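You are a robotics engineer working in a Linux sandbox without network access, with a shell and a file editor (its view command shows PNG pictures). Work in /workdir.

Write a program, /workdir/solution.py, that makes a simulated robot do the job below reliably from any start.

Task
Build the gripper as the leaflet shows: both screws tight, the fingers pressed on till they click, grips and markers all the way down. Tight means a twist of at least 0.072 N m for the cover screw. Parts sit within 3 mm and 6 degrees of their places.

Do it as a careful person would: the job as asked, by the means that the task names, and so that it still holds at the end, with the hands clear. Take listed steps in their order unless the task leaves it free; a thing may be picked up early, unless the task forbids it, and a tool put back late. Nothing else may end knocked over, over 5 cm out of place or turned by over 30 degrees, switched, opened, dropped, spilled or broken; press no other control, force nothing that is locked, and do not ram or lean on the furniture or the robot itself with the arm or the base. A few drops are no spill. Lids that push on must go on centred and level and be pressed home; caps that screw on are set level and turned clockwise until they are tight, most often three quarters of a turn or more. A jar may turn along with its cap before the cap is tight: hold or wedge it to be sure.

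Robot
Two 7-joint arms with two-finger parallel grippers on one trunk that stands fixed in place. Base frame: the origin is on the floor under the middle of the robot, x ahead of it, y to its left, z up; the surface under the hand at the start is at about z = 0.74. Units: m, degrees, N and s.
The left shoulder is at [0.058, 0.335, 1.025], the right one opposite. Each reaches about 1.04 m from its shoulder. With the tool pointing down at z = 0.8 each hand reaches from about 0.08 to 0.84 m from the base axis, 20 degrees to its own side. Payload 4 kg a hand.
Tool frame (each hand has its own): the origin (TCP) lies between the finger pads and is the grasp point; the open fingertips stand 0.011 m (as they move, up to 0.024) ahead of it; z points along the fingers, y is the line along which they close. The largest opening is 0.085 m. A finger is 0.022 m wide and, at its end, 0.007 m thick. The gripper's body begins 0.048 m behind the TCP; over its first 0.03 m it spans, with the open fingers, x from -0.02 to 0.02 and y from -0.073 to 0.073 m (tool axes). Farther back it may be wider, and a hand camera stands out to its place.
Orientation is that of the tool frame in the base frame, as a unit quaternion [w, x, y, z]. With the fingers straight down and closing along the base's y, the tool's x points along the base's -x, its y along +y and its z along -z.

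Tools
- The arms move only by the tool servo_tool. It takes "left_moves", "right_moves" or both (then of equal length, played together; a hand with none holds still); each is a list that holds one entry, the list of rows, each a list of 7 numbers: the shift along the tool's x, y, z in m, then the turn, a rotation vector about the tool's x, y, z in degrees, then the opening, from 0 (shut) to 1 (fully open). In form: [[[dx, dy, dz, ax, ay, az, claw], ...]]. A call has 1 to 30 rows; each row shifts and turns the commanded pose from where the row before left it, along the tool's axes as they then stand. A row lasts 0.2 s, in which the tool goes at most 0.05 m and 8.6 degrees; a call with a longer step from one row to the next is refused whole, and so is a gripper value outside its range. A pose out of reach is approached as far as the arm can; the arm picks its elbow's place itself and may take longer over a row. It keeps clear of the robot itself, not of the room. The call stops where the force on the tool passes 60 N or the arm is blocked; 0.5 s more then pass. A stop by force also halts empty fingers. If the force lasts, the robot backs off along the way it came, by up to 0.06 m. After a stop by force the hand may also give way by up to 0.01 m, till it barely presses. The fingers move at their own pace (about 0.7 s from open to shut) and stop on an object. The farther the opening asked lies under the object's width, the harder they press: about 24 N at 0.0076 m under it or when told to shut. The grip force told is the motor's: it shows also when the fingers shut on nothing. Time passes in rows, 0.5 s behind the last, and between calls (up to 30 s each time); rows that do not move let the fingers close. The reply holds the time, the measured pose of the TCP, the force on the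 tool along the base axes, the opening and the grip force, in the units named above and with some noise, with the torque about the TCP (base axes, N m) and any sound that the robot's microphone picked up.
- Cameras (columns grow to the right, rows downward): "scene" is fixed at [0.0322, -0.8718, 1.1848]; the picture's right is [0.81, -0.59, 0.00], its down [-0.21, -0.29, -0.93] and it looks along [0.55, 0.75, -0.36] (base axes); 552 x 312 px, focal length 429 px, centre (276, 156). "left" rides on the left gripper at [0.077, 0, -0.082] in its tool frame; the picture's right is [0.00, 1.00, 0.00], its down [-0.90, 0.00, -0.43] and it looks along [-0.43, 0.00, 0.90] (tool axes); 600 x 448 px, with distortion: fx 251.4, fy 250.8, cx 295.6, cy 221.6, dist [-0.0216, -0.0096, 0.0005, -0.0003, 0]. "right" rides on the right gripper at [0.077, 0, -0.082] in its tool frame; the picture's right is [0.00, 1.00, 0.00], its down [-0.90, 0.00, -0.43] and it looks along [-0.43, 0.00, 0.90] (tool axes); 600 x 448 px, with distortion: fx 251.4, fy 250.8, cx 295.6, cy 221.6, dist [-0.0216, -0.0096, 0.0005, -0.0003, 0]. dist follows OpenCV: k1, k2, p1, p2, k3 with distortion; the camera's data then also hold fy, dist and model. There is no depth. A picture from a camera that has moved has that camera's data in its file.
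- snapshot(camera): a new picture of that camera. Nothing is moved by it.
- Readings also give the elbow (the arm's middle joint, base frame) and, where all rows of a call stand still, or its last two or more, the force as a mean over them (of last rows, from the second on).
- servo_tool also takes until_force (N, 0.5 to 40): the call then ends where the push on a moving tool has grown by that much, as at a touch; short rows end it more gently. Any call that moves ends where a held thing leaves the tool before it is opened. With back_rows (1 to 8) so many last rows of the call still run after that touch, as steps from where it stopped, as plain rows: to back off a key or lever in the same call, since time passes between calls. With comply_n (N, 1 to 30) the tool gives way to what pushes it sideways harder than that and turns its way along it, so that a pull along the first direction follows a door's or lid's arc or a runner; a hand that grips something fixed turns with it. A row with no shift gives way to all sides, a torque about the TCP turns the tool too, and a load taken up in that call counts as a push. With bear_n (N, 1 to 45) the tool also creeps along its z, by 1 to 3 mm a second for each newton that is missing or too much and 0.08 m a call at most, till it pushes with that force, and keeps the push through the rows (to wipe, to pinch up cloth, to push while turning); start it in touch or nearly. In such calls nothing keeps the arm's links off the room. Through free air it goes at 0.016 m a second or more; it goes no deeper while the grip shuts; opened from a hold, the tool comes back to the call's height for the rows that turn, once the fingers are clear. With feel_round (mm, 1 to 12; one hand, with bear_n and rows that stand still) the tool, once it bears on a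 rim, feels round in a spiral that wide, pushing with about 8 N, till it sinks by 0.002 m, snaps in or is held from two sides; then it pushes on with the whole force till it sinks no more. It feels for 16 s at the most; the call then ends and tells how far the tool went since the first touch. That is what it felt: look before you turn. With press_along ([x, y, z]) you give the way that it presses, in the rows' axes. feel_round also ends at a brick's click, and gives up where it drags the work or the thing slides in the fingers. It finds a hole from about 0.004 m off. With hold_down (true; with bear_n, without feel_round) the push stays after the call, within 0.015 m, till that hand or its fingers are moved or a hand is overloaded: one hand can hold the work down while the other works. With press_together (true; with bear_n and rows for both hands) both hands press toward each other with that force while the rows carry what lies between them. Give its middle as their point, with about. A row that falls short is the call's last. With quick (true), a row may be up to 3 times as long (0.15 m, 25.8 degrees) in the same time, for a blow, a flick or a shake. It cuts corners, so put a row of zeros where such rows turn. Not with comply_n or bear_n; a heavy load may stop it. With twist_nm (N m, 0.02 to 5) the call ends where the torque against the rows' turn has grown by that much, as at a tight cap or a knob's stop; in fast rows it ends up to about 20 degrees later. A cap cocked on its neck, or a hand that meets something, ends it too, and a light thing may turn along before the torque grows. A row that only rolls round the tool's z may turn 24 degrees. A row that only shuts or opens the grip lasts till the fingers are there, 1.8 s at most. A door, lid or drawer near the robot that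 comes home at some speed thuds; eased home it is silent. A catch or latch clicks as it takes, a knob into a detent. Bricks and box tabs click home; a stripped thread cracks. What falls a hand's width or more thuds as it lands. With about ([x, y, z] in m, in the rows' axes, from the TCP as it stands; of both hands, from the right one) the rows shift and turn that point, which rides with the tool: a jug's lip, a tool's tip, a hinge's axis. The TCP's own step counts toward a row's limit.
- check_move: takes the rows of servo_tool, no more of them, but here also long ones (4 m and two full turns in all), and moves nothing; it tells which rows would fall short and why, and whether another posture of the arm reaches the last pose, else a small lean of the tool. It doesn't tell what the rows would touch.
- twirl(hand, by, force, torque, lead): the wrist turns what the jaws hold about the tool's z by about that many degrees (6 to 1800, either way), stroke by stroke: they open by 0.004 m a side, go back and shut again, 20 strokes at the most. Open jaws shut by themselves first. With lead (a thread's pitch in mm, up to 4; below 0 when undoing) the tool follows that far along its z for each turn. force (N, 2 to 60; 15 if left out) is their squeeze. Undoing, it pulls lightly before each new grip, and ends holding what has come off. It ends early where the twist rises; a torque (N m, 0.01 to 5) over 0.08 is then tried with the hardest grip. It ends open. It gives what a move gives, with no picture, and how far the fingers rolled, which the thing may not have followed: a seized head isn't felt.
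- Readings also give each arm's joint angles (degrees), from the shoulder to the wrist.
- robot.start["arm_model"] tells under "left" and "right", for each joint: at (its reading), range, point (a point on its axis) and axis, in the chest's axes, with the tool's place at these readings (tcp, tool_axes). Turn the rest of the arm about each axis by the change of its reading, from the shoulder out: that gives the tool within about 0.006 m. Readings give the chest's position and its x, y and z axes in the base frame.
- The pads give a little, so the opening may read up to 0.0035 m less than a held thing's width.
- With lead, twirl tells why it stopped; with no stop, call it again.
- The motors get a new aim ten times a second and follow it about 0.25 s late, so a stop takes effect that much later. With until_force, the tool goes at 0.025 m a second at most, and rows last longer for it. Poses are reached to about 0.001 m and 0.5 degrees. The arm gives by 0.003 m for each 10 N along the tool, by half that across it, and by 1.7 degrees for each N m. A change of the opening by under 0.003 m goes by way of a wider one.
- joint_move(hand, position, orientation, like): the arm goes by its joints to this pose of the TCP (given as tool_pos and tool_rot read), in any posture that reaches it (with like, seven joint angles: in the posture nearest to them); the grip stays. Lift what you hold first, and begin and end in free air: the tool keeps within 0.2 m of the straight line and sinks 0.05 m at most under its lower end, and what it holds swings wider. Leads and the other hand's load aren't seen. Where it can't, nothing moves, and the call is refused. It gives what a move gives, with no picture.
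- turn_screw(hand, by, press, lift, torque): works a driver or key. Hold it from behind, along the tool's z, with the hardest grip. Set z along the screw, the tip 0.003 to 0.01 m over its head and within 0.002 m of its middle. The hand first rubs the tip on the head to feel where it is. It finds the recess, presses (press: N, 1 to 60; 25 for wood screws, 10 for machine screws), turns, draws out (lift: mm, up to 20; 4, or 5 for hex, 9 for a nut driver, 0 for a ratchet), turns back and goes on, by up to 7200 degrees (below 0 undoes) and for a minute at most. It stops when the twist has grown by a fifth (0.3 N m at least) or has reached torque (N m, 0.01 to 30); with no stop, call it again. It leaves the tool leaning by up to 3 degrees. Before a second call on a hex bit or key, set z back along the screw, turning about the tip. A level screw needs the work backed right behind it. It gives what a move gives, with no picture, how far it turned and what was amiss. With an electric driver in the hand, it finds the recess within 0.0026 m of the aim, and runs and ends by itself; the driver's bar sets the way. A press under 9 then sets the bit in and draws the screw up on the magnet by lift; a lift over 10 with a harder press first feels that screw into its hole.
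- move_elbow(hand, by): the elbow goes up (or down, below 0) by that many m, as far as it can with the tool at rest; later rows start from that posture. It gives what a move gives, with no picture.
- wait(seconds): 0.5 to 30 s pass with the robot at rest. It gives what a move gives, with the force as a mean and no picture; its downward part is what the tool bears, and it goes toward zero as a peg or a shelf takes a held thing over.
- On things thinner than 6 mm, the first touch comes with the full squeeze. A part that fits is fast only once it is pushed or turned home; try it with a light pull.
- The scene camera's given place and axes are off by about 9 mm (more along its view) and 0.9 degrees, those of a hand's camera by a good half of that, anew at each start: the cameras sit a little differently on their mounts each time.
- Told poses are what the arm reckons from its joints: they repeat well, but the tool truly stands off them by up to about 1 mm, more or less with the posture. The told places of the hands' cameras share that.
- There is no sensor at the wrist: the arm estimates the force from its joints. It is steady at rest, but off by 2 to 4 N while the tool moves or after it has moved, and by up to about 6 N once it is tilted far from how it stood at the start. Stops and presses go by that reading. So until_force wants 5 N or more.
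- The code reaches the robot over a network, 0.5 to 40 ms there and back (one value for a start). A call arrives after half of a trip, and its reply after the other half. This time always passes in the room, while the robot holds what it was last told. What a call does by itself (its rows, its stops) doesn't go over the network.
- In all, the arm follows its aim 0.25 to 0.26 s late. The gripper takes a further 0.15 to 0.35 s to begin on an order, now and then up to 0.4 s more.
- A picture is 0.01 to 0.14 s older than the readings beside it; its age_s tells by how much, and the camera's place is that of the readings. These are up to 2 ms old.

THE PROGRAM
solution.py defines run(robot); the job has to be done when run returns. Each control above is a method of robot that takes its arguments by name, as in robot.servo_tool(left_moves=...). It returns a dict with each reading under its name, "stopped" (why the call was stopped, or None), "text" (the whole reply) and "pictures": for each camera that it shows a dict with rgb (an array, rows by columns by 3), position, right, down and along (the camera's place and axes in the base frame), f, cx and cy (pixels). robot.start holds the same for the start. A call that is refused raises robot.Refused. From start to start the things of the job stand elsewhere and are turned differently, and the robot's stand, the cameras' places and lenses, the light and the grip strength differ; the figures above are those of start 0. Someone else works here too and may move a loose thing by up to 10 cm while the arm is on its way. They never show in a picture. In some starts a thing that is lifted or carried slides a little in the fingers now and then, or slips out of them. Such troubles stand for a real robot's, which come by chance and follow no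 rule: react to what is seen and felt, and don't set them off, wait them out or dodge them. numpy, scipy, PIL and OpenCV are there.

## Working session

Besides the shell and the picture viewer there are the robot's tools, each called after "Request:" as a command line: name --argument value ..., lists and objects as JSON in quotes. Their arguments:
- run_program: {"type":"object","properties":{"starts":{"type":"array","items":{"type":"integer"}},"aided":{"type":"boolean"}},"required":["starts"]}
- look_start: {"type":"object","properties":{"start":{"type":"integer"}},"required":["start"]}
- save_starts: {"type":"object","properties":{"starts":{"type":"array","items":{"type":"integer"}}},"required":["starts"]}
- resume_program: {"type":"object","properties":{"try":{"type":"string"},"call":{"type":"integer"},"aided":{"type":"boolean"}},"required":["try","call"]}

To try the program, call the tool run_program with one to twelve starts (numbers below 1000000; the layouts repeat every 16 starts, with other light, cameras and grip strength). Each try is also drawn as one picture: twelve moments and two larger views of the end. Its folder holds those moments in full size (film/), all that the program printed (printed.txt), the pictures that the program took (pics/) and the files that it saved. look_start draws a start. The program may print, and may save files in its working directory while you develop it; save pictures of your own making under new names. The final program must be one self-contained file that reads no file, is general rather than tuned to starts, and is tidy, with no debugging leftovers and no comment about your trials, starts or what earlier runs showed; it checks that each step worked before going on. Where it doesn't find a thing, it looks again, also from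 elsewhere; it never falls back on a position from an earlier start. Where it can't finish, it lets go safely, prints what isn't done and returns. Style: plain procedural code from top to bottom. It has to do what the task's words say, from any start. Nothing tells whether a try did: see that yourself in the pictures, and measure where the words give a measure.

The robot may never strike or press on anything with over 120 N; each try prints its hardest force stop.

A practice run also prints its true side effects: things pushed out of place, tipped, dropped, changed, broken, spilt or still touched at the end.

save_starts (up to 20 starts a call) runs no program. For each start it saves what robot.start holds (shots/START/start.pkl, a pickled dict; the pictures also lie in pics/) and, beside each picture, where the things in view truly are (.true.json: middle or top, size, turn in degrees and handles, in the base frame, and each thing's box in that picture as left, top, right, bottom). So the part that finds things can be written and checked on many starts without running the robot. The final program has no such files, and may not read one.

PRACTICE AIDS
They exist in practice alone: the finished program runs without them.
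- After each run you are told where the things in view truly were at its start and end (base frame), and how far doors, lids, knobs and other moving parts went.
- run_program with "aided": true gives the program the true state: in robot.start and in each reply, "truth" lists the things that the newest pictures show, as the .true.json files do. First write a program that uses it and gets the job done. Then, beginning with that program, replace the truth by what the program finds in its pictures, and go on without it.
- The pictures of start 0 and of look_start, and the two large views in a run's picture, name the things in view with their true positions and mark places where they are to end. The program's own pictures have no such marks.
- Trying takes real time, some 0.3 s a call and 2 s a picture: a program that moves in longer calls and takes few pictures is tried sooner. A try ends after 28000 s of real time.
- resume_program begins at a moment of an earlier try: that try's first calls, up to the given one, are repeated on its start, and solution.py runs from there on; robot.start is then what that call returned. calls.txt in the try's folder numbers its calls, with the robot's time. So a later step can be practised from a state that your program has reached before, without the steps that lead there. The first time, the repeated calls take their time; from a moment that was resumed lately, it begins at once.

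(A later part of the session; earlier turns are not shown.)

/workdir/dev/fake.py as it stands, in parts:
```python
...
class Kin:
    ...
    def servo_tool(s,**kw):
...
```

```bash
cd /workdir; cat src/f_plan.py src/g_look.py
```

```text
# ---------------------------------------------------------------- planning grasps and places

# Where the pads may pinch a part, in mm: the point, the hand's turn about the part's z, and the width there.
# The first list is for fitting the part; the second serves only to move it, turn it over or hold it still.
PINCHES = dict(
    housing=([(x, 0, 26, 0, 58) for x in (32, -32)], [(x, 0, 46, 0, 58) for x in (52, -52)]),
    servo=([(0, 0, 23, 0, 22)], [(0, 0, 18, 90, 40)]),
    pinion=([(0, 0, 5, 90, 23.3)], []),
    rack=([(0, 0, 26.5, yaw, 9.1) for yaw in (90, 270)],
          [(0, 0, 26.5, yaw, 9.1) for yaw in (0, 180)] + [(25, -14.05, 5, yaw, 9.7) for yaw in (0, 180)]),
    cover=([(0, 0, 4.9, 0, 58)], [(x, 0, 4.9, 0, 58) for x in (25, -25)]),
    screw=([(0, 0, 20, 0, 8.9)], []),
    finger=([(1, 0, 20, yaw, 17) for yaw in (0, 180)], [(2.23, 0, 44, yaw, 8.1) for yaw in (90, 270)]),
    grip=([(0, 0, 12, 0, 20), (0, 0, 12, 90, 16)], []),
    marker=([(x, 0, 12, yaw, 18) for x in (0, -3, 3) for yaw in (0, 180)], [(0, 0, 10, yaw, 18) for yaw in (90, 270)]))


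def alike(kind):
    """The turns after which a part is the same again; the bar on a marker leaves none."""
    turns = 1 if kind == "marker" else KINDS[kind][1]
    return [turn("z", 360 * k / turns) for k in range(turns)]


def cheapest(options):
    return min(options, key=lambda option: option[0], default=(np.inf, None))


def clearance(T, opening, *but):
    """The least distance between a hand at a pose and the known things."""
    return min([0.03] + [gap(hand_shape(opening), inv(thing["pose"]) @ T, shape(thing)) - 3 * MM * (thing["kind"] == "leaflet")
                         for thing in apart(world["things"], *but) if norm(middle(thing) - T[:3, 3]) < 0.45])


def crowding(room, wanted=0.008):
    return np.inf if room < 0.4 * MM else 3 * max(0.0, 1 - room / wanted) ** 2


def cruise():
    """A height of the TCP at which the hand and its load pass over all the parts."""
    tops = [moved(thing["pose"], shape(thing)["corners"])[:, 2].max() for thing in world["things"] if thing["kind"] in PINCHES]
    return max([world["table"] + 0.055] + tops) + 0.07


def in_reach(hand, T):
    return norm((T @ shift(z=-0.31))[:3, 3] - shoulder(hand)) < 0.73


def effort(hand, T):
    return route(hand, T, cruise())[0] if in_reach(hand, T) else np.inf


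def holds(thing, pinches, tilts, rests):
    """The (cost, tool pose in the part's axes, width) of each grasp that stays off the table in all these rests."""
    found = []
    for x, y, z, yaw, wide in pinches:
        hand = hand_shape((wide + 2) * MM)
        margin = np.where(hand["corners"][:, 2] > -0.02, 1.7, 8) * MM
        for tilt in tilts:
            for depth, aside in sorted(itertools.product((6, 4.5, 3, 2), (0, 4, -4, 8, -8)), key=lambda o: abs(o[1]) / 3 - o[0]):
                G = tool_down(np.array([x, y, z]) * MM, yaw, tilt) @ shift(aside * MM, 0, depth * MM - fingertip(wide * MM))
                fits = [S @ G for S in alike(thing["kind"]) if all(
                    lean(rest @ S @ G, DOWN) < 62 and (moved(rest @ S @ G, hand["corners"])[:, 2] > margin).all() for rest in rests)]
                if fits and gap(hand, G, shape(thing)) > 0.4 * MM:
                    found += [(abs(tilt) / 25 + abs(aside) / 10 + (6 - depth) / 5, H, wide * MM) for H in fits]
                    break
    return found


def plan_grasp(thing, grasps, onward):
    """The cost and the (hand, grasp, width, opening) of the best way to take a thing; onward rates what comes after."""
    options = []
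    for cost, G, wide in grasps:
        T = thing["pose"] @ G
        hands = [hand for hand in HANDS if in_reach(hand, T)]
        if hands:
            more, opening = cheapest((crowding(min(clearance(T, wide + extra, thing), clearance(T @ shift(z=-0.04), wide + extra, thing),
                                                   2 * gap(hand_shape(wide + extra), G, shape(thing)) + 2 * MM)) + (0.022 - extra) * 60,
                                      min(wide + extra, FULL_WIDTH)) for extra in (0.022, 0.012, 0.006))
            options += [(cost + more, cost + more + angle(world["aim"][hand], T) / 340, hand, G, wide, opening) for hand in hands]
    best, rated = (np.inf, None), 0
    for cost, least, hand, G, wide, opening in sorted(options, key=lambda option: option[1]):
        if least >= best[0] or rated >= 10:
            break
        cost += effort(hand, thing["pose"] @ G @ shift(z=-0.065)) + 0.2 * effort(hand, thing["pose"] @ G)
        cost += onward(hand, G, wide) if cost < best[0] else 0
        best, rated = cheapest([best, (cost, (hand, G, wide, opening))]), rated + (best[0] < np.inf)
    return best


def plan_seat(hand, kind, G, wide, seat, depth):
    """The cost of the best way round to fit a part that is held so, that turn, and how far over its seat the hand must stop."""
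    work, options = housing(), []
    for S in alike(kind):
        eye = (seat @ S @ shift(z=depth + 0.008) @ G @ world["mount"][hand])[:3, 3]
        blind = hidden(shape(work)["hull"], moved(seat, [[0, 0, depth + MM]]), eye)[0]
        room, short = cheapest((crowding(clearance(work["pose"] @ seat @ S @ shift(z=short) @ G, wide + 0.008), 0.004) + short * 400, short)
                               for short in ((0, 3 * MM, 6.5 * MM) if kind == "screw" else (0,)))
        T = work["pose"] @ seat @ S @ shift(z=depth) @ G
        options.append((room + 4 * blind + angle(world["aim"][hand], T) / 340, T, S, short))
    best, rated = (np.inf, None, None), 0
    for cost, T, S, short in sorted(options, key=lambda option: option[0]):
        if cost < best[0] and rated < 4:
            best, rated = cheapest([best, (cost + effort(hand, T), S, short)]), rated + (best[0] < np.inf)
    return best


def map_ground(pictures):
    """Notes how far each spot of the table is from a mat's edge or from something unknown."""
    grid = table_grid(*BENCH, world["table"], CELL)
    cells, tint, count = grid.reshape(-1, 3), np.zeros((grid[..., 0].size, 3)), np.zeros(grid[..., 0].size)
    for picture in pictures:
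        plain = np.flatnonzero(np.subtract(*showing([(picture, colour_map(picture))], cells, -1)) < 0)
        colour = np.log(smooth(picture)[tuple(np.round(project(picture, cells[plain])).astype(int).T[::-1])] + 1)
        tint[plain] += colour - colour.mean(1, keepdims=True)
        count[plain] += 1
    unknown = (count == 0).reshape(grid.shape[:2])
    nearest = ndimage.distance_transform_edt(unknown, return_distances=False, return_indices=True)
    tint = ndimage.median_filter((tint / np.maximum(count, 1)[:, None]).reshape(grid.shape)[tuple(nearest)], (5, 5, 1))
    edge = norm(ndimage.maximum_filter(tint, (3, 3, 1)) - ndimage.minimum_filter(tint, (3, 3, 1))) > 0.09
    strange = ndimage.binary_opening(unknown, np.ones((3, 3))) & (room_map() > 0.03)
    world["flat"] = ndimage.distance_transform_edt(~(edge | strange), CELL)


def cell_of(points):
    return np.round((points[..., :2] - BENCH[0]) / CELL).astype(int)


def room_map(*but):
    """How far each spot of the table is from the known things."""
    free = np.ones(table_grid(*BENCH, 0, CELL).shape[:2], np.uint8)
    for thing in apart(world["things"], *but):
        cv2.fillConvexPoly(free, cv2.convexHull(cell_of(moved(thing["pose"], shape(thing)["corners"]))[:, ::-1].astype(np.int32)), 0)
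    return ndimage.distance_transform_edt(free, CELL)


def site_costs(spots, footprint, *but):
    """How ill each spot suits a thing with this footprint: it should be flat, roomy and handy for both arms."""
    rows, columns = np.moveaxis(cell_of(spots[:, None] + footprint), -1, 0)
    flat, room = (field[rows.clip(0, field.shape[0] - 1), columns.clip(0, field.shape[1] - 1)].min(1)
                  for field in (world["flat"], room_map(*but)))
    stretch = np.max([norm((spots - shoulder(hand))[:, :2]) for hand in HANDS], 0)
    return (8 * (1 - flat / 0.016).clip(min=0) + 10 * (1 - room / 0.065).clip(min=0) ** 2 + 20 * (room < 0.015)
            + 250 * (stretch - 0.48).clip(min=0) ** 2 + 300 * (0.39 - spots[:, 0]).clip(min=0) ** 2)


def best_site(footprint, *but):
    spots = table_grid((0.33, -0.35), (0.66, 0.35), world["table"], 0.01).reshape(-1, 3)
    costs = site_costs(spots, footprint, *but)
    return costs.min(), spots[costs.argmin()]
# ---------------------------------------------------------------- keeping track of things

def known(kind):
    return [thing for thing in world["things"] + world["built"] + list(world["held"].values()) if thing and thing["kind"] == kind]


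def loose(kind):
    return [thing for thing in world["things"] if thing["kind"] == kind]


def forget(thing):
    world["things"] = apart(world["things"], thing)
    world["last_seen"][thing["kind"]] = thing["pose"]


def present(thing, pictures, T):
    """The share of a thing's inside, at a pose, in which the pictures show something other than plain ground."""
    yes, seen = showing([(picture, colour_map(picture)) for picture in pictures], moved(T, shape(thing)["probes"]), -1)
    return (yes.sum() + 1) / (seen.sum() + 1)


def candidates(kind, pictures, low, high, fallen):
    """What find gives, rated lower where a close look has found nothing before."""
    found = find(kind, pictures, low, high, rests_of(kind) if fallen else [np.eye(4)])
    for thing in found:
        thing["rating"] -= 0.15 * sum(was == kind and norm(spot - middle(thing)) < 0.008 for was, spot in world["doubts"])
    return sorted(found, key=lambda thing: -thing["rating"])


def take_stock(pictures, low, high, fallen=()):
    """Forgets the things that the pictures show to be gone, and finds the missing ones in a patch of the table."""
    for thing in world["things"]:
        if thing["kind"] != "leaflet" and present(thing, pictures, thing["pose"]) < 0.45:
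            forget(thing)
    for kind, (count, _, _) in KINDS.items():
        missing = count - len(known(kind))
        if missing > 0:
            found = candidates(kind, pictures, low, high, kind in fallen)
            say("found", kind, [(round(thing["rating"], 2), np.round(middle(thing), 3), round(lean(thing["rest"]))) for thing in found[:3]])
            world["things"] += [thing for thing in found if thing["rating"] > 0.33][:missing]


def sweep(aside=0.0):
    """Pictures of the whole table."""
    pictures, row = [], [(0.42, 0.94, 0), (0.57, 0.94, 0), (0.70, 0.96, 12)]
    for hand, lanes in (("right", (-0.38, -0.12)), ("left", (0.36, 0.12))):
        park(other(hand))
        for y, stops in zip(lanes, (row, row[::-1])):
            for x, z, tilt in stops:
                goals = [(abs(yaw) / 30, tool_down((x - aside, y + aside, z), yaw, tilt)) for yaw in (0, -15, 15, -30, 30)]
                travel(hand, handiest(hand, goals, z), z, FULL_WIDTH)
                pictures.append(look(hand))
    return pictures


def survey():
    pictures = sweep()
    for hand in HANDS:
        say("cal", calibrate(hand, [picture for picture in pictures if picture["hand"] == hand]))
    take_stock(pictures, *BENCH)
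    map_ground(pictures)


def look_round(spot):
    """Close pictures of the table round a spot."""
    hand = min(HANDS, key=lambda hand: norm(spot - shoulder(hand)) + bool(world["held"][hand]))
    park(other(hand))
    pictures = []
    for dx, dy in ((0.03, 0.06), (0.03, -0.06), (-0.05, -0.05), (-0.05, 0.05)):
        goals = []
        for yaw, tilt, up in itertools.product((0, -30, 30, -60, 60, 180), (0, 20, 40), (0.095, 0.13, 0.17)):
            T = shift(spot[0] + dx, spot[1] + dy, world["table"]) @ tool_down((0, 0, 0), bearing(hand, spot) + yaw, tilt) @ shift(z=-up)
            if in_reach(hand, T) and T[2, 3] > world["table"] + 0.085 and clearance(T, FULL_WIDTH) > 0.02:
                goals.append((abs(yaw) / 60 + tilt / 30 + up * 15, T))
        try:
            travel(hand, handiest(hand, goals, cruise()), cruise(), None if world["held"][hand] else FULL_WIDTH)
            pictures.append(look(hand))
        except Trouble:
            continue
    return pictures


def search(kind):
    """Looks for a part where it was last, then wherever something like it shows on the whole table."""
    spots = [world["last_seen"].pop(kind)[:3, 3]] if kind in world["last_seen"] else []
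    for aside in (0.04, -0.03, None):
        for spot in spots:
            take_stock(look_round(spot), spot[:2] - 0.15, spot[:2] + 0.15, [kind])
            if loose(kind):
                return
        if aside:
            spots = [middle(thing) for thing in candidates(kind, sweep(aside), *BENCH, True)[:3]]
    raise Trouble("no " + kind + " is to be seen")


def slid_over(picture, thing, span):
    """The poses, the best first, at which a thing fits a picture when it is slid and turned a little on the table."""
    found, centre = [], middle(thing)
    hiding = screens(picture, centre, thing)
    for yaw in (0, -7, 7, -14, 14):
        if abs(yaw) < 180 / KINDS[thing["kind"]][1]:
            T = shift(*centre) @ turn("z", yaw) @ shift(*-centre) @ thing["pose"]
            match, step = slide(picture, shape(thing), T, hiding, span)
            found.append((-match, shift(*on_level(picture, project(picture, centre) + step, centre[2])[0] - centre) @ T))
    return [T for _, T in sorted(found, key=lambda option: option[0])]


def bar_contrast(picture, T):
    """How much darker a marker's top is along the place of its bar than beside it."""
    lines = moved(T, np.array([ring([(x, y) for y in (-3, -1, 1, 3)], 18.1) for x in (-2.03, -4.07, 0.5)]))
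    return sample(smooth(picture), project(picture, lines)).mean((1, 2)) @ [-2, 1, 1]


def confirm(thing, picture):
    """Measures a thing in a close picture, or forgets it if it isn't there."""
    fits = [measure(thing, [picture], T) for T in [thing["pose"]] + slid_over(picture, thing, 14)[:2]]
    T, support = max(fits, key=lambda result: result[1])
    if thing["kind"] == "marker" and lean(T) < 30:
        T, support = measure(thing, [picture], max((T @ turn("z", a) for a in (0, 90, 180, 270)), key=lambda S: bar_contrast(picture, S)))
    say("confirm", thing, T, support)
    if support < 0.38 or present(thing, [picture], T) < 0.6:
        forget(thing)
        world["doubts"].append((thing["kind"], middle(thing)))
        raise Trouble("the " + thing["kind"] + " is not where it was")
    thing["pose"] = T


def check_hold(hand, picture):
    """Measures how the part lies in the fingers. It can only have slid along the pads or turned between them."""
    thing = world["held"][hand]
    thing["pose"] = expected = picture["tool"] @ thing["in_hand"]
    pads = picture["tool"] @ shift(z=0.015)
    views = [(picture, screens(picture, pads[:3, 3], thing))]
    T, support = fit(shape(thing), expected, views, expected, belief([0.8, 0.2, 0.3], [0.5, 1.2, 1], inv(expected) @ pads))
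    say("hold", thing, T, support, picture["tool"])
    thing["in_hand"] = inv(picture["tool"]) @ T


def assembled(parts):
    return merged([(world["shapes"]["shell"], np.eye(4))] + [(shape(part), part["seat"]) for part in parts])


def rebuild():
    """Makes one shape of the housing and what is fitted to it."""
    world["shapes"]["housing"] = assembled(world["built"])


def check_work(pictures):
    """Measures where the housing stands."""
    work = housing()
    if len(pictures) == 1:
        confirm(work, pictures[0])
    views = [(picture, screens(picture, middle(work), work)) for picture in pictures]
    T, support = fit(shape(work), work["pose"], views, level(work, work["pose"]), belief([20, 20, 1], [0.15, 0.15, 20]))
    say("work", work, T, support)
    work["pose"] = T


def upright(T):
    return shift(*T[:3, 3]) @ turn("z", heading(T))


def fit_fitted(parts, pictures, steps, sureness):
    """How parts that move as one have moved on the housing from their seats, and the share of their edges found."""
    work, origin = housing(), parts[-1]["seat"]
    model = merged([(shape(part), inv(origin) @ part["seat"]) for part in parts])
    others = assembled(apart(world["built"], *parts))["hull"], work["pose"]
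    views = [(picture, screens(picture, middle(work), work) + [others]) for picture in pictures]
    expected = work["pose"] @ upright(origin)
    fits = [fit(model, work["pose"] @ shift(*step) @ origin, views, expected, sureness) for step in steps]
    T, support = max(fits, key=lambda result: result[1] - 10 * norm(result[0][:3, 3] - expected[:3, 3]))
    return inv(work["pose"]) @ T @ inv(origin), support


def check_parent(parent, pictures):
    """Measures a fitted part again, along with all that slides with it."""
    parts = [part for part in world["built"] if part["root"] == parent["root"]]
    steps = [(x * MM, 0, 0) for x in (0, -2.5, 2.5)]
    change, support = fit_fitted(parts, pictures, steps, belief([2, 0.5, 0.15], [0.5, 0.5, 1.5]))
    say("parent", dict(parent, pose=parent["seat"]), change @ parent["seat"], support)
    if support > 0.3:
        for part in parts:
            part["seat"] = change @ part["seat"]
        rebuild()
```

```bash
cd /workdir; cat src/h_work.py src/z_run.py
```

```text
# ---------------------------------------------------------------- taking and putting

def shut_on(hand, kind, wide, opening):
    play(hand, [], 0.0, still=2)
    say("width", width(hand), wide, world["reading"][hand + "_grasp_force"])
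    if not -3.5 * MM < width(hand) - wide < 2 * MM:
        play(hand, [], opening, still=2)
        raise Trouble("the fingers did not close on the " + kind)


def grasp(thing, hand, G, wide, opening):
    """Looks at a thing from close by and shuts the fingers on it."""
    planned = thing["pose"]
    travel(hand, planned @ G @ shift(z=-0.065), cruise(), opening)
    above = look(hand)
    confirm(thing, above)
    if angle(planned, thing["pose"]) > 25 or clearance(thing["pose"] @ G, opening, thing) < 0:
        raise Trouble("the " + thing["kind"] + " needs another grasp")
    move(hand, thing["pose"] @ G @ shift(z=-0.06))
    if move(hand, thing["pose"] @ G @ shift(z=-0.003), step=0.005, until_force=9, still=1):
        raise Trouble("something is in the fingers' way")
    T, support = measure(thing, [above, look(hand)])
    say("between", thing, T, support)
    thing["pose"] = T
    settle(hand, T @ G, 0.4 * MM)
    shut_on(hand, thing["kind"], wide, opening)


def pick(thing, rest, hand, G, wide, opening):
    """Takes a thing up; rest is the way up in which it can be put down again."""
    park(other(hand))
    grasp(thing, hand, G, wide, opening)
    pads = shift(z=0.015)
    off = untwist(inv(tool(hand) @ pads) @ thing["pose"] @ G @ pads)
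    thing.update(in_hand=pads @ twist(off * [1, 0, 1, 0, 1, 0]) @ inv(G @ pads), wide=width(hand), rest=rest)
    forget(thing)
    world["held"][hand] = thing
    move(hand, shift(z=0.02) @ world["aim"][hand], step=0.007)


def let_go(hand):
    world["held"][hand] = None
    play(hand, [], width(hand) + 0.008, still=2)
    move(hand, shift(z=0.021) @ world["aim"][hand], step=0.007)


def footprint(thing):
    """Points that cover a thing on its site: the housing lies crosswise there, other things any way round."""
    if thing["kind"] == "housing":
        return table_grid((-0.029, -0.071), (0.03, 0.072), 0, 0.0142).reshape(-1, 3)
    radius = norm(np.ptp(moved(thing["rest"], shape(thing)["corners"]), axis=0)[:2]) / 2
    return np.concatenate([ring(disc(share * radius / MM), 0) for share in (0.3, 0.7, 1)])


def set_down(hand):
    """Puts what a hand holds on a free spot of the table."""
    thing = world["held"][hand]
    spot, centre = best_site(footprint(thing))[1], middle(dict(thing, pose=thing["rest"])) * [1, 1, 0]
    ends = [shift(*spot) @ turn("z", yaw) @ shift(*-centre) @ thing["rest"] @ inv(thing["in_hand"])
            for yaw in ((90, 270) if thing["kind"] == "housing" else range(0, 360, 30))]
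    above = handiest(hand, [(crowding(clearance(T, thing["wide"] + 0.008), 0.02), shift(z=0.015) @ T)
                            for T in ends if in_reach(hand, T)], cruise())
    end = shift(z=-0.015) @ above @ thing["in_hand"]
    travel(hand, above, cruise())
    check_hold(hand, look(hand))
    move(hand, shift(z=0.006) @ end @ inv(thing["in_hand"]), step=0.005)
    move(hand, shift(z=-0.005) @ end @ inv(thing["in_hand"]), step=0.001, until_force=5, still=1)
    thing["pose"] = level(thing, tool(hand) @ thing["in_hand"])
    say("set_down", thing, tool(hand) @ thing["in_hand"], 0)
    let_go(hand)
    world["things"].append(thing)


def plan_move(thing):
    """The cost, the next rest and the grasp for moving a thing: to stand upright if that can be, else nearer to that."""
    pinches = sum(PINCHES[thing["kind"]], [])
    for rest in sorted(rests_of(thing["kind"]), key=lean):
        if lean(rest) < max(1, lean(thing["rest"]) - 45):
            cost, plan = plan_grasp(thing, holds(thing, pinches, range(-165, 181, 15), [thing["rest"], rest]), lambda *_: 0)
            if plan:
                return cost, rest, plan
    return np.inf, None, None


def shift_aside(thing):
    _, rest, plan = plan_move(thing)
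    if plan is None:
        raise Trouble("the fingers cannot get at the " + thing["kind"])
    pick(thing, rest, *plan)
    set_down(plan[0])


def recover():
    """After a trouble: puts down what the hands hold and draws them back."""
    for hand in HANDS:
        try:
            if world["held"][hand]:
                move(hand, raised(world["aim"][hand], cruise()), step=0.01)
                set_down(hand)
            elif tool(hand)[2, 3] < cruise():
                let_go(hand)
        except Trouble as trouble:
            say("recover", str(trouble))


def insist(step, *args, tries=8):
    """Tries a step until it works."""
    for _ in range(tries - 1):
        try:
            return step(*args)
        except Trouble as trouble:
            say("TROUBLE", str(trouble))
            recover()
    return step(*args)


def place_housing():
    """Makes sure that the housing stands crosswise on a flat spot that both hands reach."""
    if not loose("housing"):
        search("housing")
    work = housing()
    if "site" not in work or norm(work["site"] - middle(work)) > 0.02:
        points = footprint(work)
        here = site_costs(work["pose"][None, :3, 3], moved(turn("z", heading(work["pose"]) - 90), points), work)[0]
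        if here + 8 * work["pose"][0, 0] ** 2 + lean(work["pose"]) / 5 > best_site(points, work)[0] + 2.5:
            shift_aside(work)
        work["site"] = middle(work)


# ---------------------------------------------------------------- fitting the parts

# how far each part travels from its first touch to its seat (mm), the push that takes it home (N),
# and the height over its seat (mm) from which on it counts as caught on something
FITS = dict(servo=(45, 10, 3), pinion=(10, 10, 2.6), rack=(10.5, 9, 3.6), cover=(23.5, 10, 2.6), screw=(11.7, 7, 2.4),
            finger=(14.5, 25, 2.6), grip=(18.5, 16, 2.2), marker=(9, 14, 2.2))


def seat_of(kind, parent, place):
    """Where a part belongs, in the housing's axes; place is given in the axes of its parent, if it has one."""
    entry = shift(z=FITS[kind][0] * MM)
    return upright(parent["seat"] @ place @ entry) @ inv(entry) if parent else place


def fetch(kind, seat):
    """Takes up a part so that it can be fitted, by way of another spot if need be. Returns the hand."""
    depth, tilts = FITS[kind][0] * MM, range(-60, 61, 15) if kind == "screw" else [0]
    for attempt in range(4):
        if not loose(kind):
            search(kind)
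        for hand in HANDS:
            raise_elbow(hand)
        options = [(*plan_grasp(thing, holds(thing, PINCHES[kind][0], tilts, [thing["rest"], np.eye(4)]),
                                lambda hand, G, wide: plan_seat(hand, kind, G, wide, seat, depth)[0]), thing) for thing in loose(kind)]
        cost, plan, thing = cheapest(options)
        say("plan", kind, cost, plan and (plan[0], plan[2:], round(lean(plan[1], DOWN))))
        detour, nearest = cheapest((plan_move(one)[0] + 2.5 + 3 * attempt, one) for one in loose(kind)) if cost > 4 else (np.inf, None)
        if cost < detour:
            pick(thing, np.eye(4), *plan)
            return plan[0]
        shift_aside(nearest)
    raise Trouble("the " + kind + " cannot be taken the right way")


def tool_over(hand, seat, height):
    """The tool's pose that puts the part in its fingers at a height over a seat."""
    return housing()["pose"] @ seat @ shift(z=height) @ inv(world["held"][hand]["in_hand"])


def height_over(hand, seat):
    return (inv(housing()["pose"] @ seat) @ tool(hand) @ world["held"][hand]["in_hand"])[2, 3]


def take_aim(hand, parent, place):
    """Looks at the part and its seat from the side and from just over it. Returns the seat."""
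    kind, pictures = world["held"][hand]["kind"], []
    depth = FITS[kind][0] * MM
    for height, aside in ((0.04, 0.065 if kind == "cover" else 0.04), (0.008, 0)):
        goal = tool_over(hand, seat_of(kind, parent, place), depth + height)
        if pictures:
            move(hand, raised(goal, tool(hand)[2, 3]))
            move(hand, goal, still=1)
        else:
            travel(hand, raised(goal @ shift(y=aside), cruise()), cruise())
        pictures.append(look(hand))
        check_hold(hand, pictures[-1])
        check_work(pictures)
        if parent:
            check_parent(parent, pictures)
    return seat_of(kind, parent, place)


def lower_home(hand, seat, short, feeling):
    """Lowers the part into its seat, all but a short way. Tells whether it got there."""
    kind = world["held"][hand]["kind"]
    depth, push, caught = np.multiply(FITS[kind], [MM, 1, MM])
    settle(hand, tool_over(hand, seat, depth + 0.0015))
    say("entry", hand, seat)
    move(hand, tool_over(hand, seat, short - 0.002), step=0.0012, until_force=7, still=1)
    say("down", hand, seat)
    if feeling and height_over(hand, seat) > short + caught:
        along = tool(hand)[:3, :3].T @ -UP
        play(hand, [], still=2, bear_n=min(push, 10), feel_round=3, press_along=along.tolist())
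        say("felt", hand, seat)
    if push > 10 or height_over(hand, seat) > short + 0.0016:
        move(hand, shift(z=-height_over(hand, seat) + short - push * 0.0006) @ world["aim"][hand], step=0.001, until_force=push, still=1)
        say("pressed", hand, seat)
    return height_over(hand, seat) < short + caught


def inspect(hand, part):
    """Looks at a fitted part from two sides. Returns the pose that it has on the housing, and how well that fits."""
    start, pictures = world["aim"][hand], []
    for goal in (start @ shift(z=-0.02), raised(start @ shift(y=-0.035), cruise())):
        move(hand, goal, still=1)
        pictures.append(look(hand))
    check_work(pictures)
    change, support = fit_fitted([part], pictures, [(0, 0, z * MM) for z in (0, 3, 6)], belief([1.5, 1.5, 3], [1.5, 1.5, 3]))
    say("inspect", dict(part, pose=part["seat"]), change @ part["seat"], support)
    return change @ part["seat"], support


def press_on(hand, part, force):
    """Presses on the top of a fitted part with the shut fingers."""
    corners = shape(part)["corners"]
    top = housing()["pose"] @ part["seat"] @ shift(*corners[corners[:, 2] > corners[:, 2].max() - 0.1 * MM].mean(0))
    goals = [top @ tool_down((0, 0, fingertip(0) + 0.01), yaw) for yaw in range(0, 360, 45)]
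    travel(hand, handiest(hand, [(crowding(clearance(T @ shift(z=0.008), 0)), T) for T in goals], cruise()), cruise(), 0.0)
    move(hand, world["aim"][hand] @ shift(z=0.012 + force * 0.0006), step=0.0012, until_force=force, still=1)
    move(hand, raised(world["aim"][hand], top[2, 3] + 0.045), step=0.01)


def seated(part, T, support):
    off = inv(part["seat"]) @ T
    return support > 0.3 and off[2, 3] < FITS[part["kind"]][2] * MM and norm(off[:2, 3]) < 2.5 * MM and lean(off) < (6 if part["kind"] == "screw" else 3.5)


def add(kind, parent, place):
    """Fetches a part, fits it and checks that it sits. Returns it."""
    place_housing()
    hand = fetch(kind, seat_of(kind, parent, place))
    part, depth, snaps = world["held"][hand], FITS[kind][0] * MM, world["snaps"]
    _, S, short = plan_seat(hand, kind, inv(part["in_hand"]), part["wide"], seat_of(kind, parent, place), depth)
    if S is None:
        raise Trouble("the " + kind + " cannot be fitted as it is held")
    for attempt in range(3):
        seat = take_aim(hand, parent, place @ S)
        if lower_home(hand, seat, short, attempt > 0):
            break
        move(hand, tool_over(hand, seat, depth + 0.01), step=0.004)
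    else:
        raise Trouble("the " + kind + " does not go in")
    let_go(hand)
    part.update(seat=seat, root=parent["root"] if parent else len(world["built"]))
    world["built"].append(part)
    rebuild()
    T, support = inspect(hand, part)
    if support > 0.3 and (not seated(part, T, support) or kind == "finger" and world["snaps"] == snaps):
        press_on(hand, dict(part, seat=T), FITS[kind][1] + 8)
        T, support = inspect(hand, part)
    if not (world["snaps"] > snaps if kind == "finger" else seated(part, T, support)):
        world["built"].pop()
        rebuild()
        part.update(pose=housing()["pose"] @ T, rest=shift(z=T[2, 3]))
        world["things"].append(part)
        raise Trouble("the " + kind + " does not sit right")
    if seated(part, T, support):
        part["seat"] = shift(*T[:2, 3], seat[2, 3]) @ turn("z", heading(T))
        rebuild()
    return part


# ---------------------------------------------------------------- the screws

STROKE = 84
COVER_TOP = 60.4 * MM


def head_grasp(screw, yaw):
    """The tool's pose at the start of a stroke on a screw's head."""
    return housing()["pose"] @ tool_down((*screw["seat"][:2, 3], COVER_TOP + fingertip(0.009)), yaw) @ turn("z", -STROKE / 2)


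def plan_strokes(screw, holder, G, wide):
    """The cost and the yaw of turning a screw with one hand while the other holds the housing."""
    hand, options = other(holder), []
    if ((housing()["pose"] @ G)[1, 3] - head_grasp(screw, 0)[1, 3]) * shoulder(holder)[1] < 0:
        return np.inf, None
    for yaw in (0, 180):
        T = head_grasp(screw, yaw)
        room = min(gap(hand_shape(0.016), inv(housing()["pose"] @ G) @ T @ turn("z", a), hand_shape(wide + 0.012), 0.06)
                   for a in (0, STROKE / 2, STROKE))
        cost, path = route(hand, T, cruise()) if room > 0.02 else (np.inf, None)
        if path:
            options.append((cost + crowding(room - 0.015, 0.04) + follow(hand, joints(hand), path + between(T, T @ turn("z", STROKE)))[1], yaw))
    return cheapest(options)


def stroke(hand, start, count):
    """Turns what is under the fingers clockwise: shut, turn, open, turn back."""
    there = between(start, start @ turn("z", STROKE), degrees=21.1)
    path = [start] + there + there[-1:] + there[-2::-1] + [start]
    if play(hand, path * count, ([0.0] * (len(there) + 1) + [0.015] * (len(there) + 1)) * count):
        raise Trouble("the hand was stopped at the screw")


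def tighten(screw):
    place_housing()
    for hand in HANDS:
        park(hand)
    work = housing()
    plan = plan_grasp(work, holds(work, PINCHES["housing"][1], (-55, -45, -35, 35, 45, 55), [np.eye(4)]),
                      lambda *hold: plan_strokes(screw, *hold)[0])[1]
    if plan is None:
        raise Trouble("the housing cannot be held for screwing")
    holder, G, wide, opening = plan
    hand, yaw = other(holder), plan_strokes(screw, holder, G, wide)[1]
    say("brace", holder, yaw, round(lean(G, DOWN)), "up" if G[2, 0] > 0 else "down")
    outward = work["pose"][:3, 0] * np.sign(screw["seat"][0, 3])
    travel(hand, shift(*0.04 * outward + 0.07 * UP) @ head_grasp(screw, yaw), cruise(), 0.015)
    check_work([look(hand)])
    travel(holder, work["pose"] @ G @ shift(z=-0.06), cruise(), opening)
    if move(holder, work["pose"] @ G, step=0.005, until_force=9, still=1):
        raise Trouble("something is in the fingers' way")
    shut_on(holder, "housing", wide, opening)
    pictures = []
    for over in (0.02 * outward + 0.05 * UP, 0.015 * UP):
        move(hand, shift(*over) @ head_grasp(screw, yaw), still=1)
        pictures.append(look(hand))
        check_work(pictures)
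    change, support = fit_fitted([screw], pictures, [(0, 0, z * MM) for z in (0, -2, -4)], belief([0.4, 0.4, 3], 1))
    say("head", dict(screw, pose=screw["seat"]), change @ screw["seat"], support)
    screw["seat"] = upright(change @ screw["seat"])
    start = head_grasp(screw, yaw)
    settle(hand, start @ shift(z=-0.003))
    move(hand, start @ shift(z=0.005), step=0.0005, until_force=5, still=1)
    touch = (inv(start) @ tool(hand))[2, 3]
    say("touch", touch)
    start = start @ shift(z=np.clip(touch, -MM, MM) - 1.2 * MM)
    settle(hand, start)
    for batch in range(12):
        if batch in (1, 8, 9, 11):
            move(hand, start @ turn("z", 15), still=1)
            reply = act("twirl", hand=hand, by=50, force=15, lead=0.7, torque=0.1)
            world["aim"][hand] = tool(hand)
            move(hand, start, 0.015, still=1)
        raise_elbow(hand, 45)
        settle(hand, start, 0.4 * MM)
        stroke(hand, start, 3)
        picture = look(hand)
        change, support = fit_fitted([screw], [picture], [(0, 0, -0.3 * MM)], belief([0.1, 0.1, 3], 0.3))
        screw["seat"] = upright(change @ screw["seat"])
        say("strokes", batch, screw["seat"][:3, 3] / MM, support, joints(hand), untwist(inv(start) @ tool(hand))[:3] / MM)
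    rebuild()
    let_go(hand)
    park(hand)
    let_go(holder)
# ---------------------------------------------------------------- the job

def build():
    survey()
    servo = insist(add, "servo", None, shift(z=8.05 * MM))
    pinion = insist(add, "pinion", servo, shift(z=34.1 * MM))
    lag = np.radians((heading(pinion["seat"]) + 180 / 14) % (360 / 14) - 180 / 14) * 10.5 * MM
    racks = [insist(add, "rack", None, turn("z", yaw) @ shift(-36 * MM + lag, 0, 42.3 * MM)) for yaw in (0, 180)]
    cover = insist(add, "cover", None, shift(z=52.7 * MM))
    holes = [np.array([x * MM, 0, 0]) for x in (60, -60)]
    screws = [insist(add, "screw", None, shift(*(hole + min(moved(cover["seat"], holes), key=lambda p: norm(p - hole)))[:2] / 2, 48.7 * MM))
              for hole in holes]
    for screw in screws:
        insist(tighten, screw)
    fingers = [insist(add, "finger", rack, shift(z=19.4 * MM)) for rack in racks]
    for finger in fingers:
        insist(add, "grip", finger, shift(2.23 * MM, 0, 36 * MM))
    for finger, yaw in zip(fingers, (0, 180)):
        insist(add, "marker", finger, shift(-21.1 * MM, 0, 13.6 * MM) @ turn("z", yaw))


def run(robot):
    setup(robot)
    try:
        build()
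    except Trouble as trouble:
        print("Not finished:", trouble)
        recover()
    for hand in HANDS:
        park(hand)
```

```bash
cd /workdir; cat dev/h_base.py dev/h_res.py dev/h_x1.py; cat dev/lg.sh; nproc; free -g
```

```text
import pickle,sys,time,os,traceback,resource
NAMES={'gripper housing':'housing','servo':'servo','pinion':'pinion','jaw rack':'rack','slotted cover':'cover','finger grip':'grip','finger marker':'marker','cover screw':'screw','gripper finger':'finger'}
CALLS=[0]; TRUTH={}; LOGF=open('log.txt','a'); NOTE=[]
def out(*a): print(CALLS[0],*a,file=LOGF,flush=True)
def f6(T): return ' '.join('%.2f'%v for v in np.r_[T[:3,3]*1e3,Rotation.from_matrix(T[:3,:3]).as_rotvec(degrees=True)])
def say(tag,*a):
    if a and isinstance(a[0],dict):
        thing,T,sup=a[:3]; F=a[3] if len(a)>3 else None
        d=inv(thing['pose'])@T if F is None else inv(F)@T@inv(thing['pose'])@F
        if F is not None: d[:3,3]=(inv(F)@T)[:3,3]-(inv(F)@thing['pose'])[:3,3]
        out(tag,thing['kind'],'sup %.2f'%sup,'d',f6(d),'| at',f6(T if F is None else inv(F)@T))
    elif tag in('entry','down','felt','pressed'):
        hand,seat=a; out(tag,f6(inv(housing()['pose']@seat)@tool(hand)@world['held'][hand]['in_hand']),'F',world['reading'][hand+'_contact_force'])
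    elif tag=='TROUBLE':
        out(tag,a[0],'@',' '.join(f.name for f in traceback.extract_tb(sys.exc_info()[2]))); NOTE.append('%d %s'%(CALLS[0],a[0]))
    else: out(tag,*[np.round(v,4) if isinstance(v,(float,np.ndarray)) else v for v in a])
class Spy:
    def __init__(s,robot): s.robot=robot; s.start=robot.start; s.Refused=robot.Refused
    def __getattr__(s,name):
        def call(**kw):
            r=getattr(s.robot,name)(**kw); CALLS[0]+=1
            if 'truth' in r: TRUTH['now']=r['truth']
            for l in r.get('text','').split('\n'):
                if l and not l.startswith(('left_','right_','t:','chest','truth','stopped: None','left joints allow','right joints allow')) and name!='snapshot': out('   >',l[:250])
            return r
        return call
_look=look
def look(hand):
    p=_look(hand); os.makedirs('p',exist_ok=True)
    st=dict(things=[(t['kind'],t['pose']) for t in world['things']],built=[(t['kind'],t['seat']) for t in world['built']],held={h:(t['kind'],t['in_hand']) for h,t in world['held'].items() if t},mount=dict(world['mount']),table=world['table'])
    pickle.dump(dict(p,state=st,truth=TRUTH.get('now')),open('p/%04d.pkl'%CALLS[0],'wb')); return p
def checkpoint(tag):
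    pickle.dump({k:v for k,v in world.items() if k not in ('robot','shapes')}|{'calls':CALLS[0],'results':RESULTS},open('ck_%04d.pkl'%CALLS[0],'wb'))
    out('=========',tag,'t',world['reading']['t'],'cpu %.0f'%time.process_time(),'MB',resource.getrusage(0).ru_maxrss//1024)
_insist=insist
RESULTS=[]; SKIP=[]
def insist(step,*args,**kw):
    if SKIP: RESULTS.append(SKIP.pop(0)); return RESULTS[-1]
    checkpoint(step.__name__+' '+(args[0] if args and isinstance(args[0],str) else ''))
    RESULTS.append(_insist(step,*args,**kw)); return RESULTS[-1]
def restore(robot,path):
    world.update(pickle.load(open(path,'rb'))); CALLS[0]=world.pop('calls'); SKIP[:]=world.pop('results',world['built']); world['robot']=robot
    world['shapes']=make_shapes(); world['shapes']['shell']=world['shapes']['housing']; rebuild()
_run=run
def run(robot):
    try: _run(Spy(robot))
    except Exception: out(traceback.format_exc()); print(traceback.format_exc()[-600:])
    out('END t',world['reading']['t'],'cpu %.0f'%time.process_time())
    print('built',len(world['built']),'calls',CALLS[0],'t %.0f'%world['reading']['t'],'troubles',len(NOTE),NOTE[:3])
RES=open('/workdir/dev/res.txt').read().strip()
def setup(robot): restore(robot,RES)
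def survey(): pass
def run(robot):
    robot=Spy(robot); restore(robot,'/workdir/runs/021_start1/ck_0310.pkl')
    world['reading']=robot.wait(seconds=.5)
    for h in HANDS: world['aim'][h]=tool(h)
    world['claw']['right']=.015/FULL_WIDTH; world['claw']['left']=0
    move('right',shift(z=.05)@tool('right'),step=.01); park('right'); play('left',[],.08,still=3); move('left',tool('left')@shift(z=-.06),step=.01); park('left')
    d=loose('screwdriver')[0]; out('X',f6(d['pose']))
    world['things']=apart(world['things'],d); AX=shift(z=0.0105)@turn('y',94)
    for k in range(4):
        G=min([tool_down((-.03,0,.012+.008),y,t) for y in (0,180) for t in (0,10,-10)],key=lambda G:route('right',d['pose']@G@shift(z=-.08),.92)[0]+effort('right',d['pose']@G)+lean(G,DOWN)/20)
        travel('right',d['pose']@G@shift(z=-.08),.92,.06); p=look('right')
        t=[t for t in TRUTH['now'] if 'driver' in t['name']][0]; out('X',t); d['pose']=shift(*t['centre'][:2],.7395)@turn('z',t['yaw'])
        move('right',d['pose']@G@shift(z=-.05),still=1); move('right',d['pose']@G,step=.005,still=1,until_force=9); play('right',[],0,still=4); out('X w',width('right'))
        inh=inv(tool('right'))@d['pose']@AX
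        if not move('right',shift(z=.2)@world['aim']['right'],step=.015): break
        play('right',[],.06,still=4); look('right'); t=[t for t in TRUTH['now'] if 'driver' in t['name']][0]; d['pose']=shift(*t['centre'][:2],.7395)@turn('z',t['yaw'])
    travel('right',handiest('right',[(abs(a+90)/30,shift(x,-.08,1.0)@turn('z',a)@turn('y',94)@inv(inh)) for a in (-90,-60,-120,-45) for x in (.5,.6)],1.0),1.0); look('right')
    A=tool('right')@inh
    best=min([(route('left',A@shift(z=-.18)@turn('z',a),1.0)[0],a) for a in (0,180)]); out('X',best); L=A@turn('z',best[1])
    travel('left',L@shift(z=-.18),1.0,FULL_WIDTH); look('left'); move('left',L@shift(z=-.075),step=.01,still=2,until_force=9); look('left'); play('left',[],0,still=4); out('X w',width('left'))
    play('right',[],.06,still=3); move('right',shift(z=.06)@world['aim']['right'],step=.01); park('right')
    inl=inv(tool('left'))@A; look('left'); checkpoint('handed'); pickle.dump(inl,open('inl.pkl','wb'))
    screw=world['built'][-2]; S=housing()['pose']@screw['seat']; out('X',f6(S),f6(inl))
    travel('left',handiest('left',[(0,tool_down(S[:3,3]+[0,0,.02+.176+.03],y)) for y in range(0,360,30)],1.08),1.08); look('left'); checkpoint('over')
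    out('X',[(t['name'],t['centre'],t['yaw'],t.get('tilt')) for t in TRUTH['now'] if 'screw' in t['name']],f6(tool('left')@DOWN))
#!/bin/bash
# lg.sh RUN FROM TO [filter]
awk -v a=$2 -v b=$3 '$1>=a && $1<=b' /workdir/runs/$1*/log.txt | sed -e 's/the force on the tool changed by as much as was asked.*/FORCE/' -e 's/np.float64//g; s/array//g' | grep -Ev "${4:-^$}" | cut -c1-${5:-170}
2
               total        used        free      shared  buff/cache   available
Mem:               3           0           3           0           0           3
Swap:              0           0           0
```

```bash
cd /workdir; ls runs/030_start1; tail -5 runs/030_start1/log.txt | cut -c1-600; tail -3 runs/030_start1/calls.txt | cut -c1-300; grep -h "width" runs/02[01]_start*/log.txt | awk '{print FILENAME, $0}' | cut -c1-80 | head -30
```

```text
calls.txt
ck_0336.pkl
ck_0338.pkl
film
film.png
inl.pkl
log.txt
p
pics
printed.txt
solution.py
335    > right hand out of reach, approached as far as the arm can: row 1
336 ========= handed t 649.8 cpu 2 MB 108
336 X 390.65 -81.93 786.87 0.03 0.15 -59.74 0.12 0.63 74.54 -0.15 0.00 -0.02
338 ========= over t 653.8 cpu 2 MB 108
338 X [('cover screw', [0.391, 0.039, 0.797], -15.0, 0), ('cover screw', [0.387, -0.081, 0.793], 116.0, 0), ('cross screwdriver', [0.389, -0.087, 0.937], -110.0, 87)] 390.80 -82.00 1013.60 -0.13 -0.25 -90.16
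403 649.8 s snapshot
404 653.8 s servo_tool
405 653.8 s snapshot
- 39 width 0.0581 0.058 38.9
- 64 width 0.0581 0.058 38.4
- 84 width 0.0221 0.022 38.9
- 115 width 0.0235 0.0233 38.5
- 134 width 0.0235 0.0233 38.7
- 174 width 0.0581 0.058 38.8
- 35 width 0.058 0.058 36.9
- 51 width 0.0221 0.022 37.0
- 83 width 0.0236 0.0233 36.9
- 115 width 0.0092 0.0091 37.3
- 169 width 0.0089 0.0091 36.5
- 237 width 0.0089 0.0091 37.4
- 277 width 0.058 0.058 36.9
- 39 width 0.0581 0.058 38.9
- 54 width 0.0221 0.022 38.8
- 99 width 0.0235 0.0233 38.7
- 118 width 0.0235 0.0233 38.4
- 145 width 0.0089 0.0091 39.0
- 175 width 0.0089 0.0091 39.0
- 207 width 0.0581 0.058 38.6
- 236 width 0.0089 0.0089 39.0
- 268 width 0.0089 0.0089 38.8
- 317 width 0.0581 0.058 39.0
- 400 width 0.0581 0.058 39.2
- 430 width 0.0581 0.058 38.9
- 460 width 0.0581 0.058 39.3
- 491 width 0.0581 0.058 39.0
- 525 width 0.0581 0.058 39.1
- 545 width 0.0581 0.058 38.6
- 579 width 0.0581 0.058 38.4
```

```bash
cd /workdir; ls runs; for d in runs/*start0; do echo $d; grep -ohE "grasp_force[^0-9]*[0-9.]+|grip [0-9.]+" $d/printed.txt $d/log.txt 2>/dev/null | sort | uniq -c | sort -rn | head -3; done 2>/dev/null | head -60
```

```text
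002_start0
003_start0
004_start0
005_start0
006_start0
007_start0
008_start0
009_start0
009_start1
009_start2
009_start3
010_start10
010_start11
010_start12
010_start13
010_start14
010_start15
010_start4
010_start5
010_start6
010_start7
010_start8
010_start9
011_start4
012_start4
013_start4
014_start4
015_start4
016_start4
017_start4
018_start4
019_start4
020_start1
020_start4
021_start1
021_start4
022_start1
023_start1
024_start1
025_start1
026_start1
027_start1
028_start1
029_start1
030_start1
runs/002_start0
      9 grasp_force: 0.1
      9 grasp_force: 0.0
      2 grasp_force: 0.2
runs/003_start0
runs/004_start0
runs/005_start0
runs/006_start0
      1 grasp_force: 0.1
      1 grasp_force: 0.0
runs/007_start0
runs/008_start0
runs/009_start0
```

```bash
cd /workdir; cp solution.py dev/sol_x1_backup.py; cat > solution.py <<'E'
def run(robot):
    z=[0,0,0,0,0,0,0.0]
    r=robot.servo_tool(left_moves=[[z]*6],right_moves=[[z]*6])
    print('G',r['left_grasp_force'],r['right_grasp_force'],r['left_gripper_width'])
E
```

```text
(no output)
```

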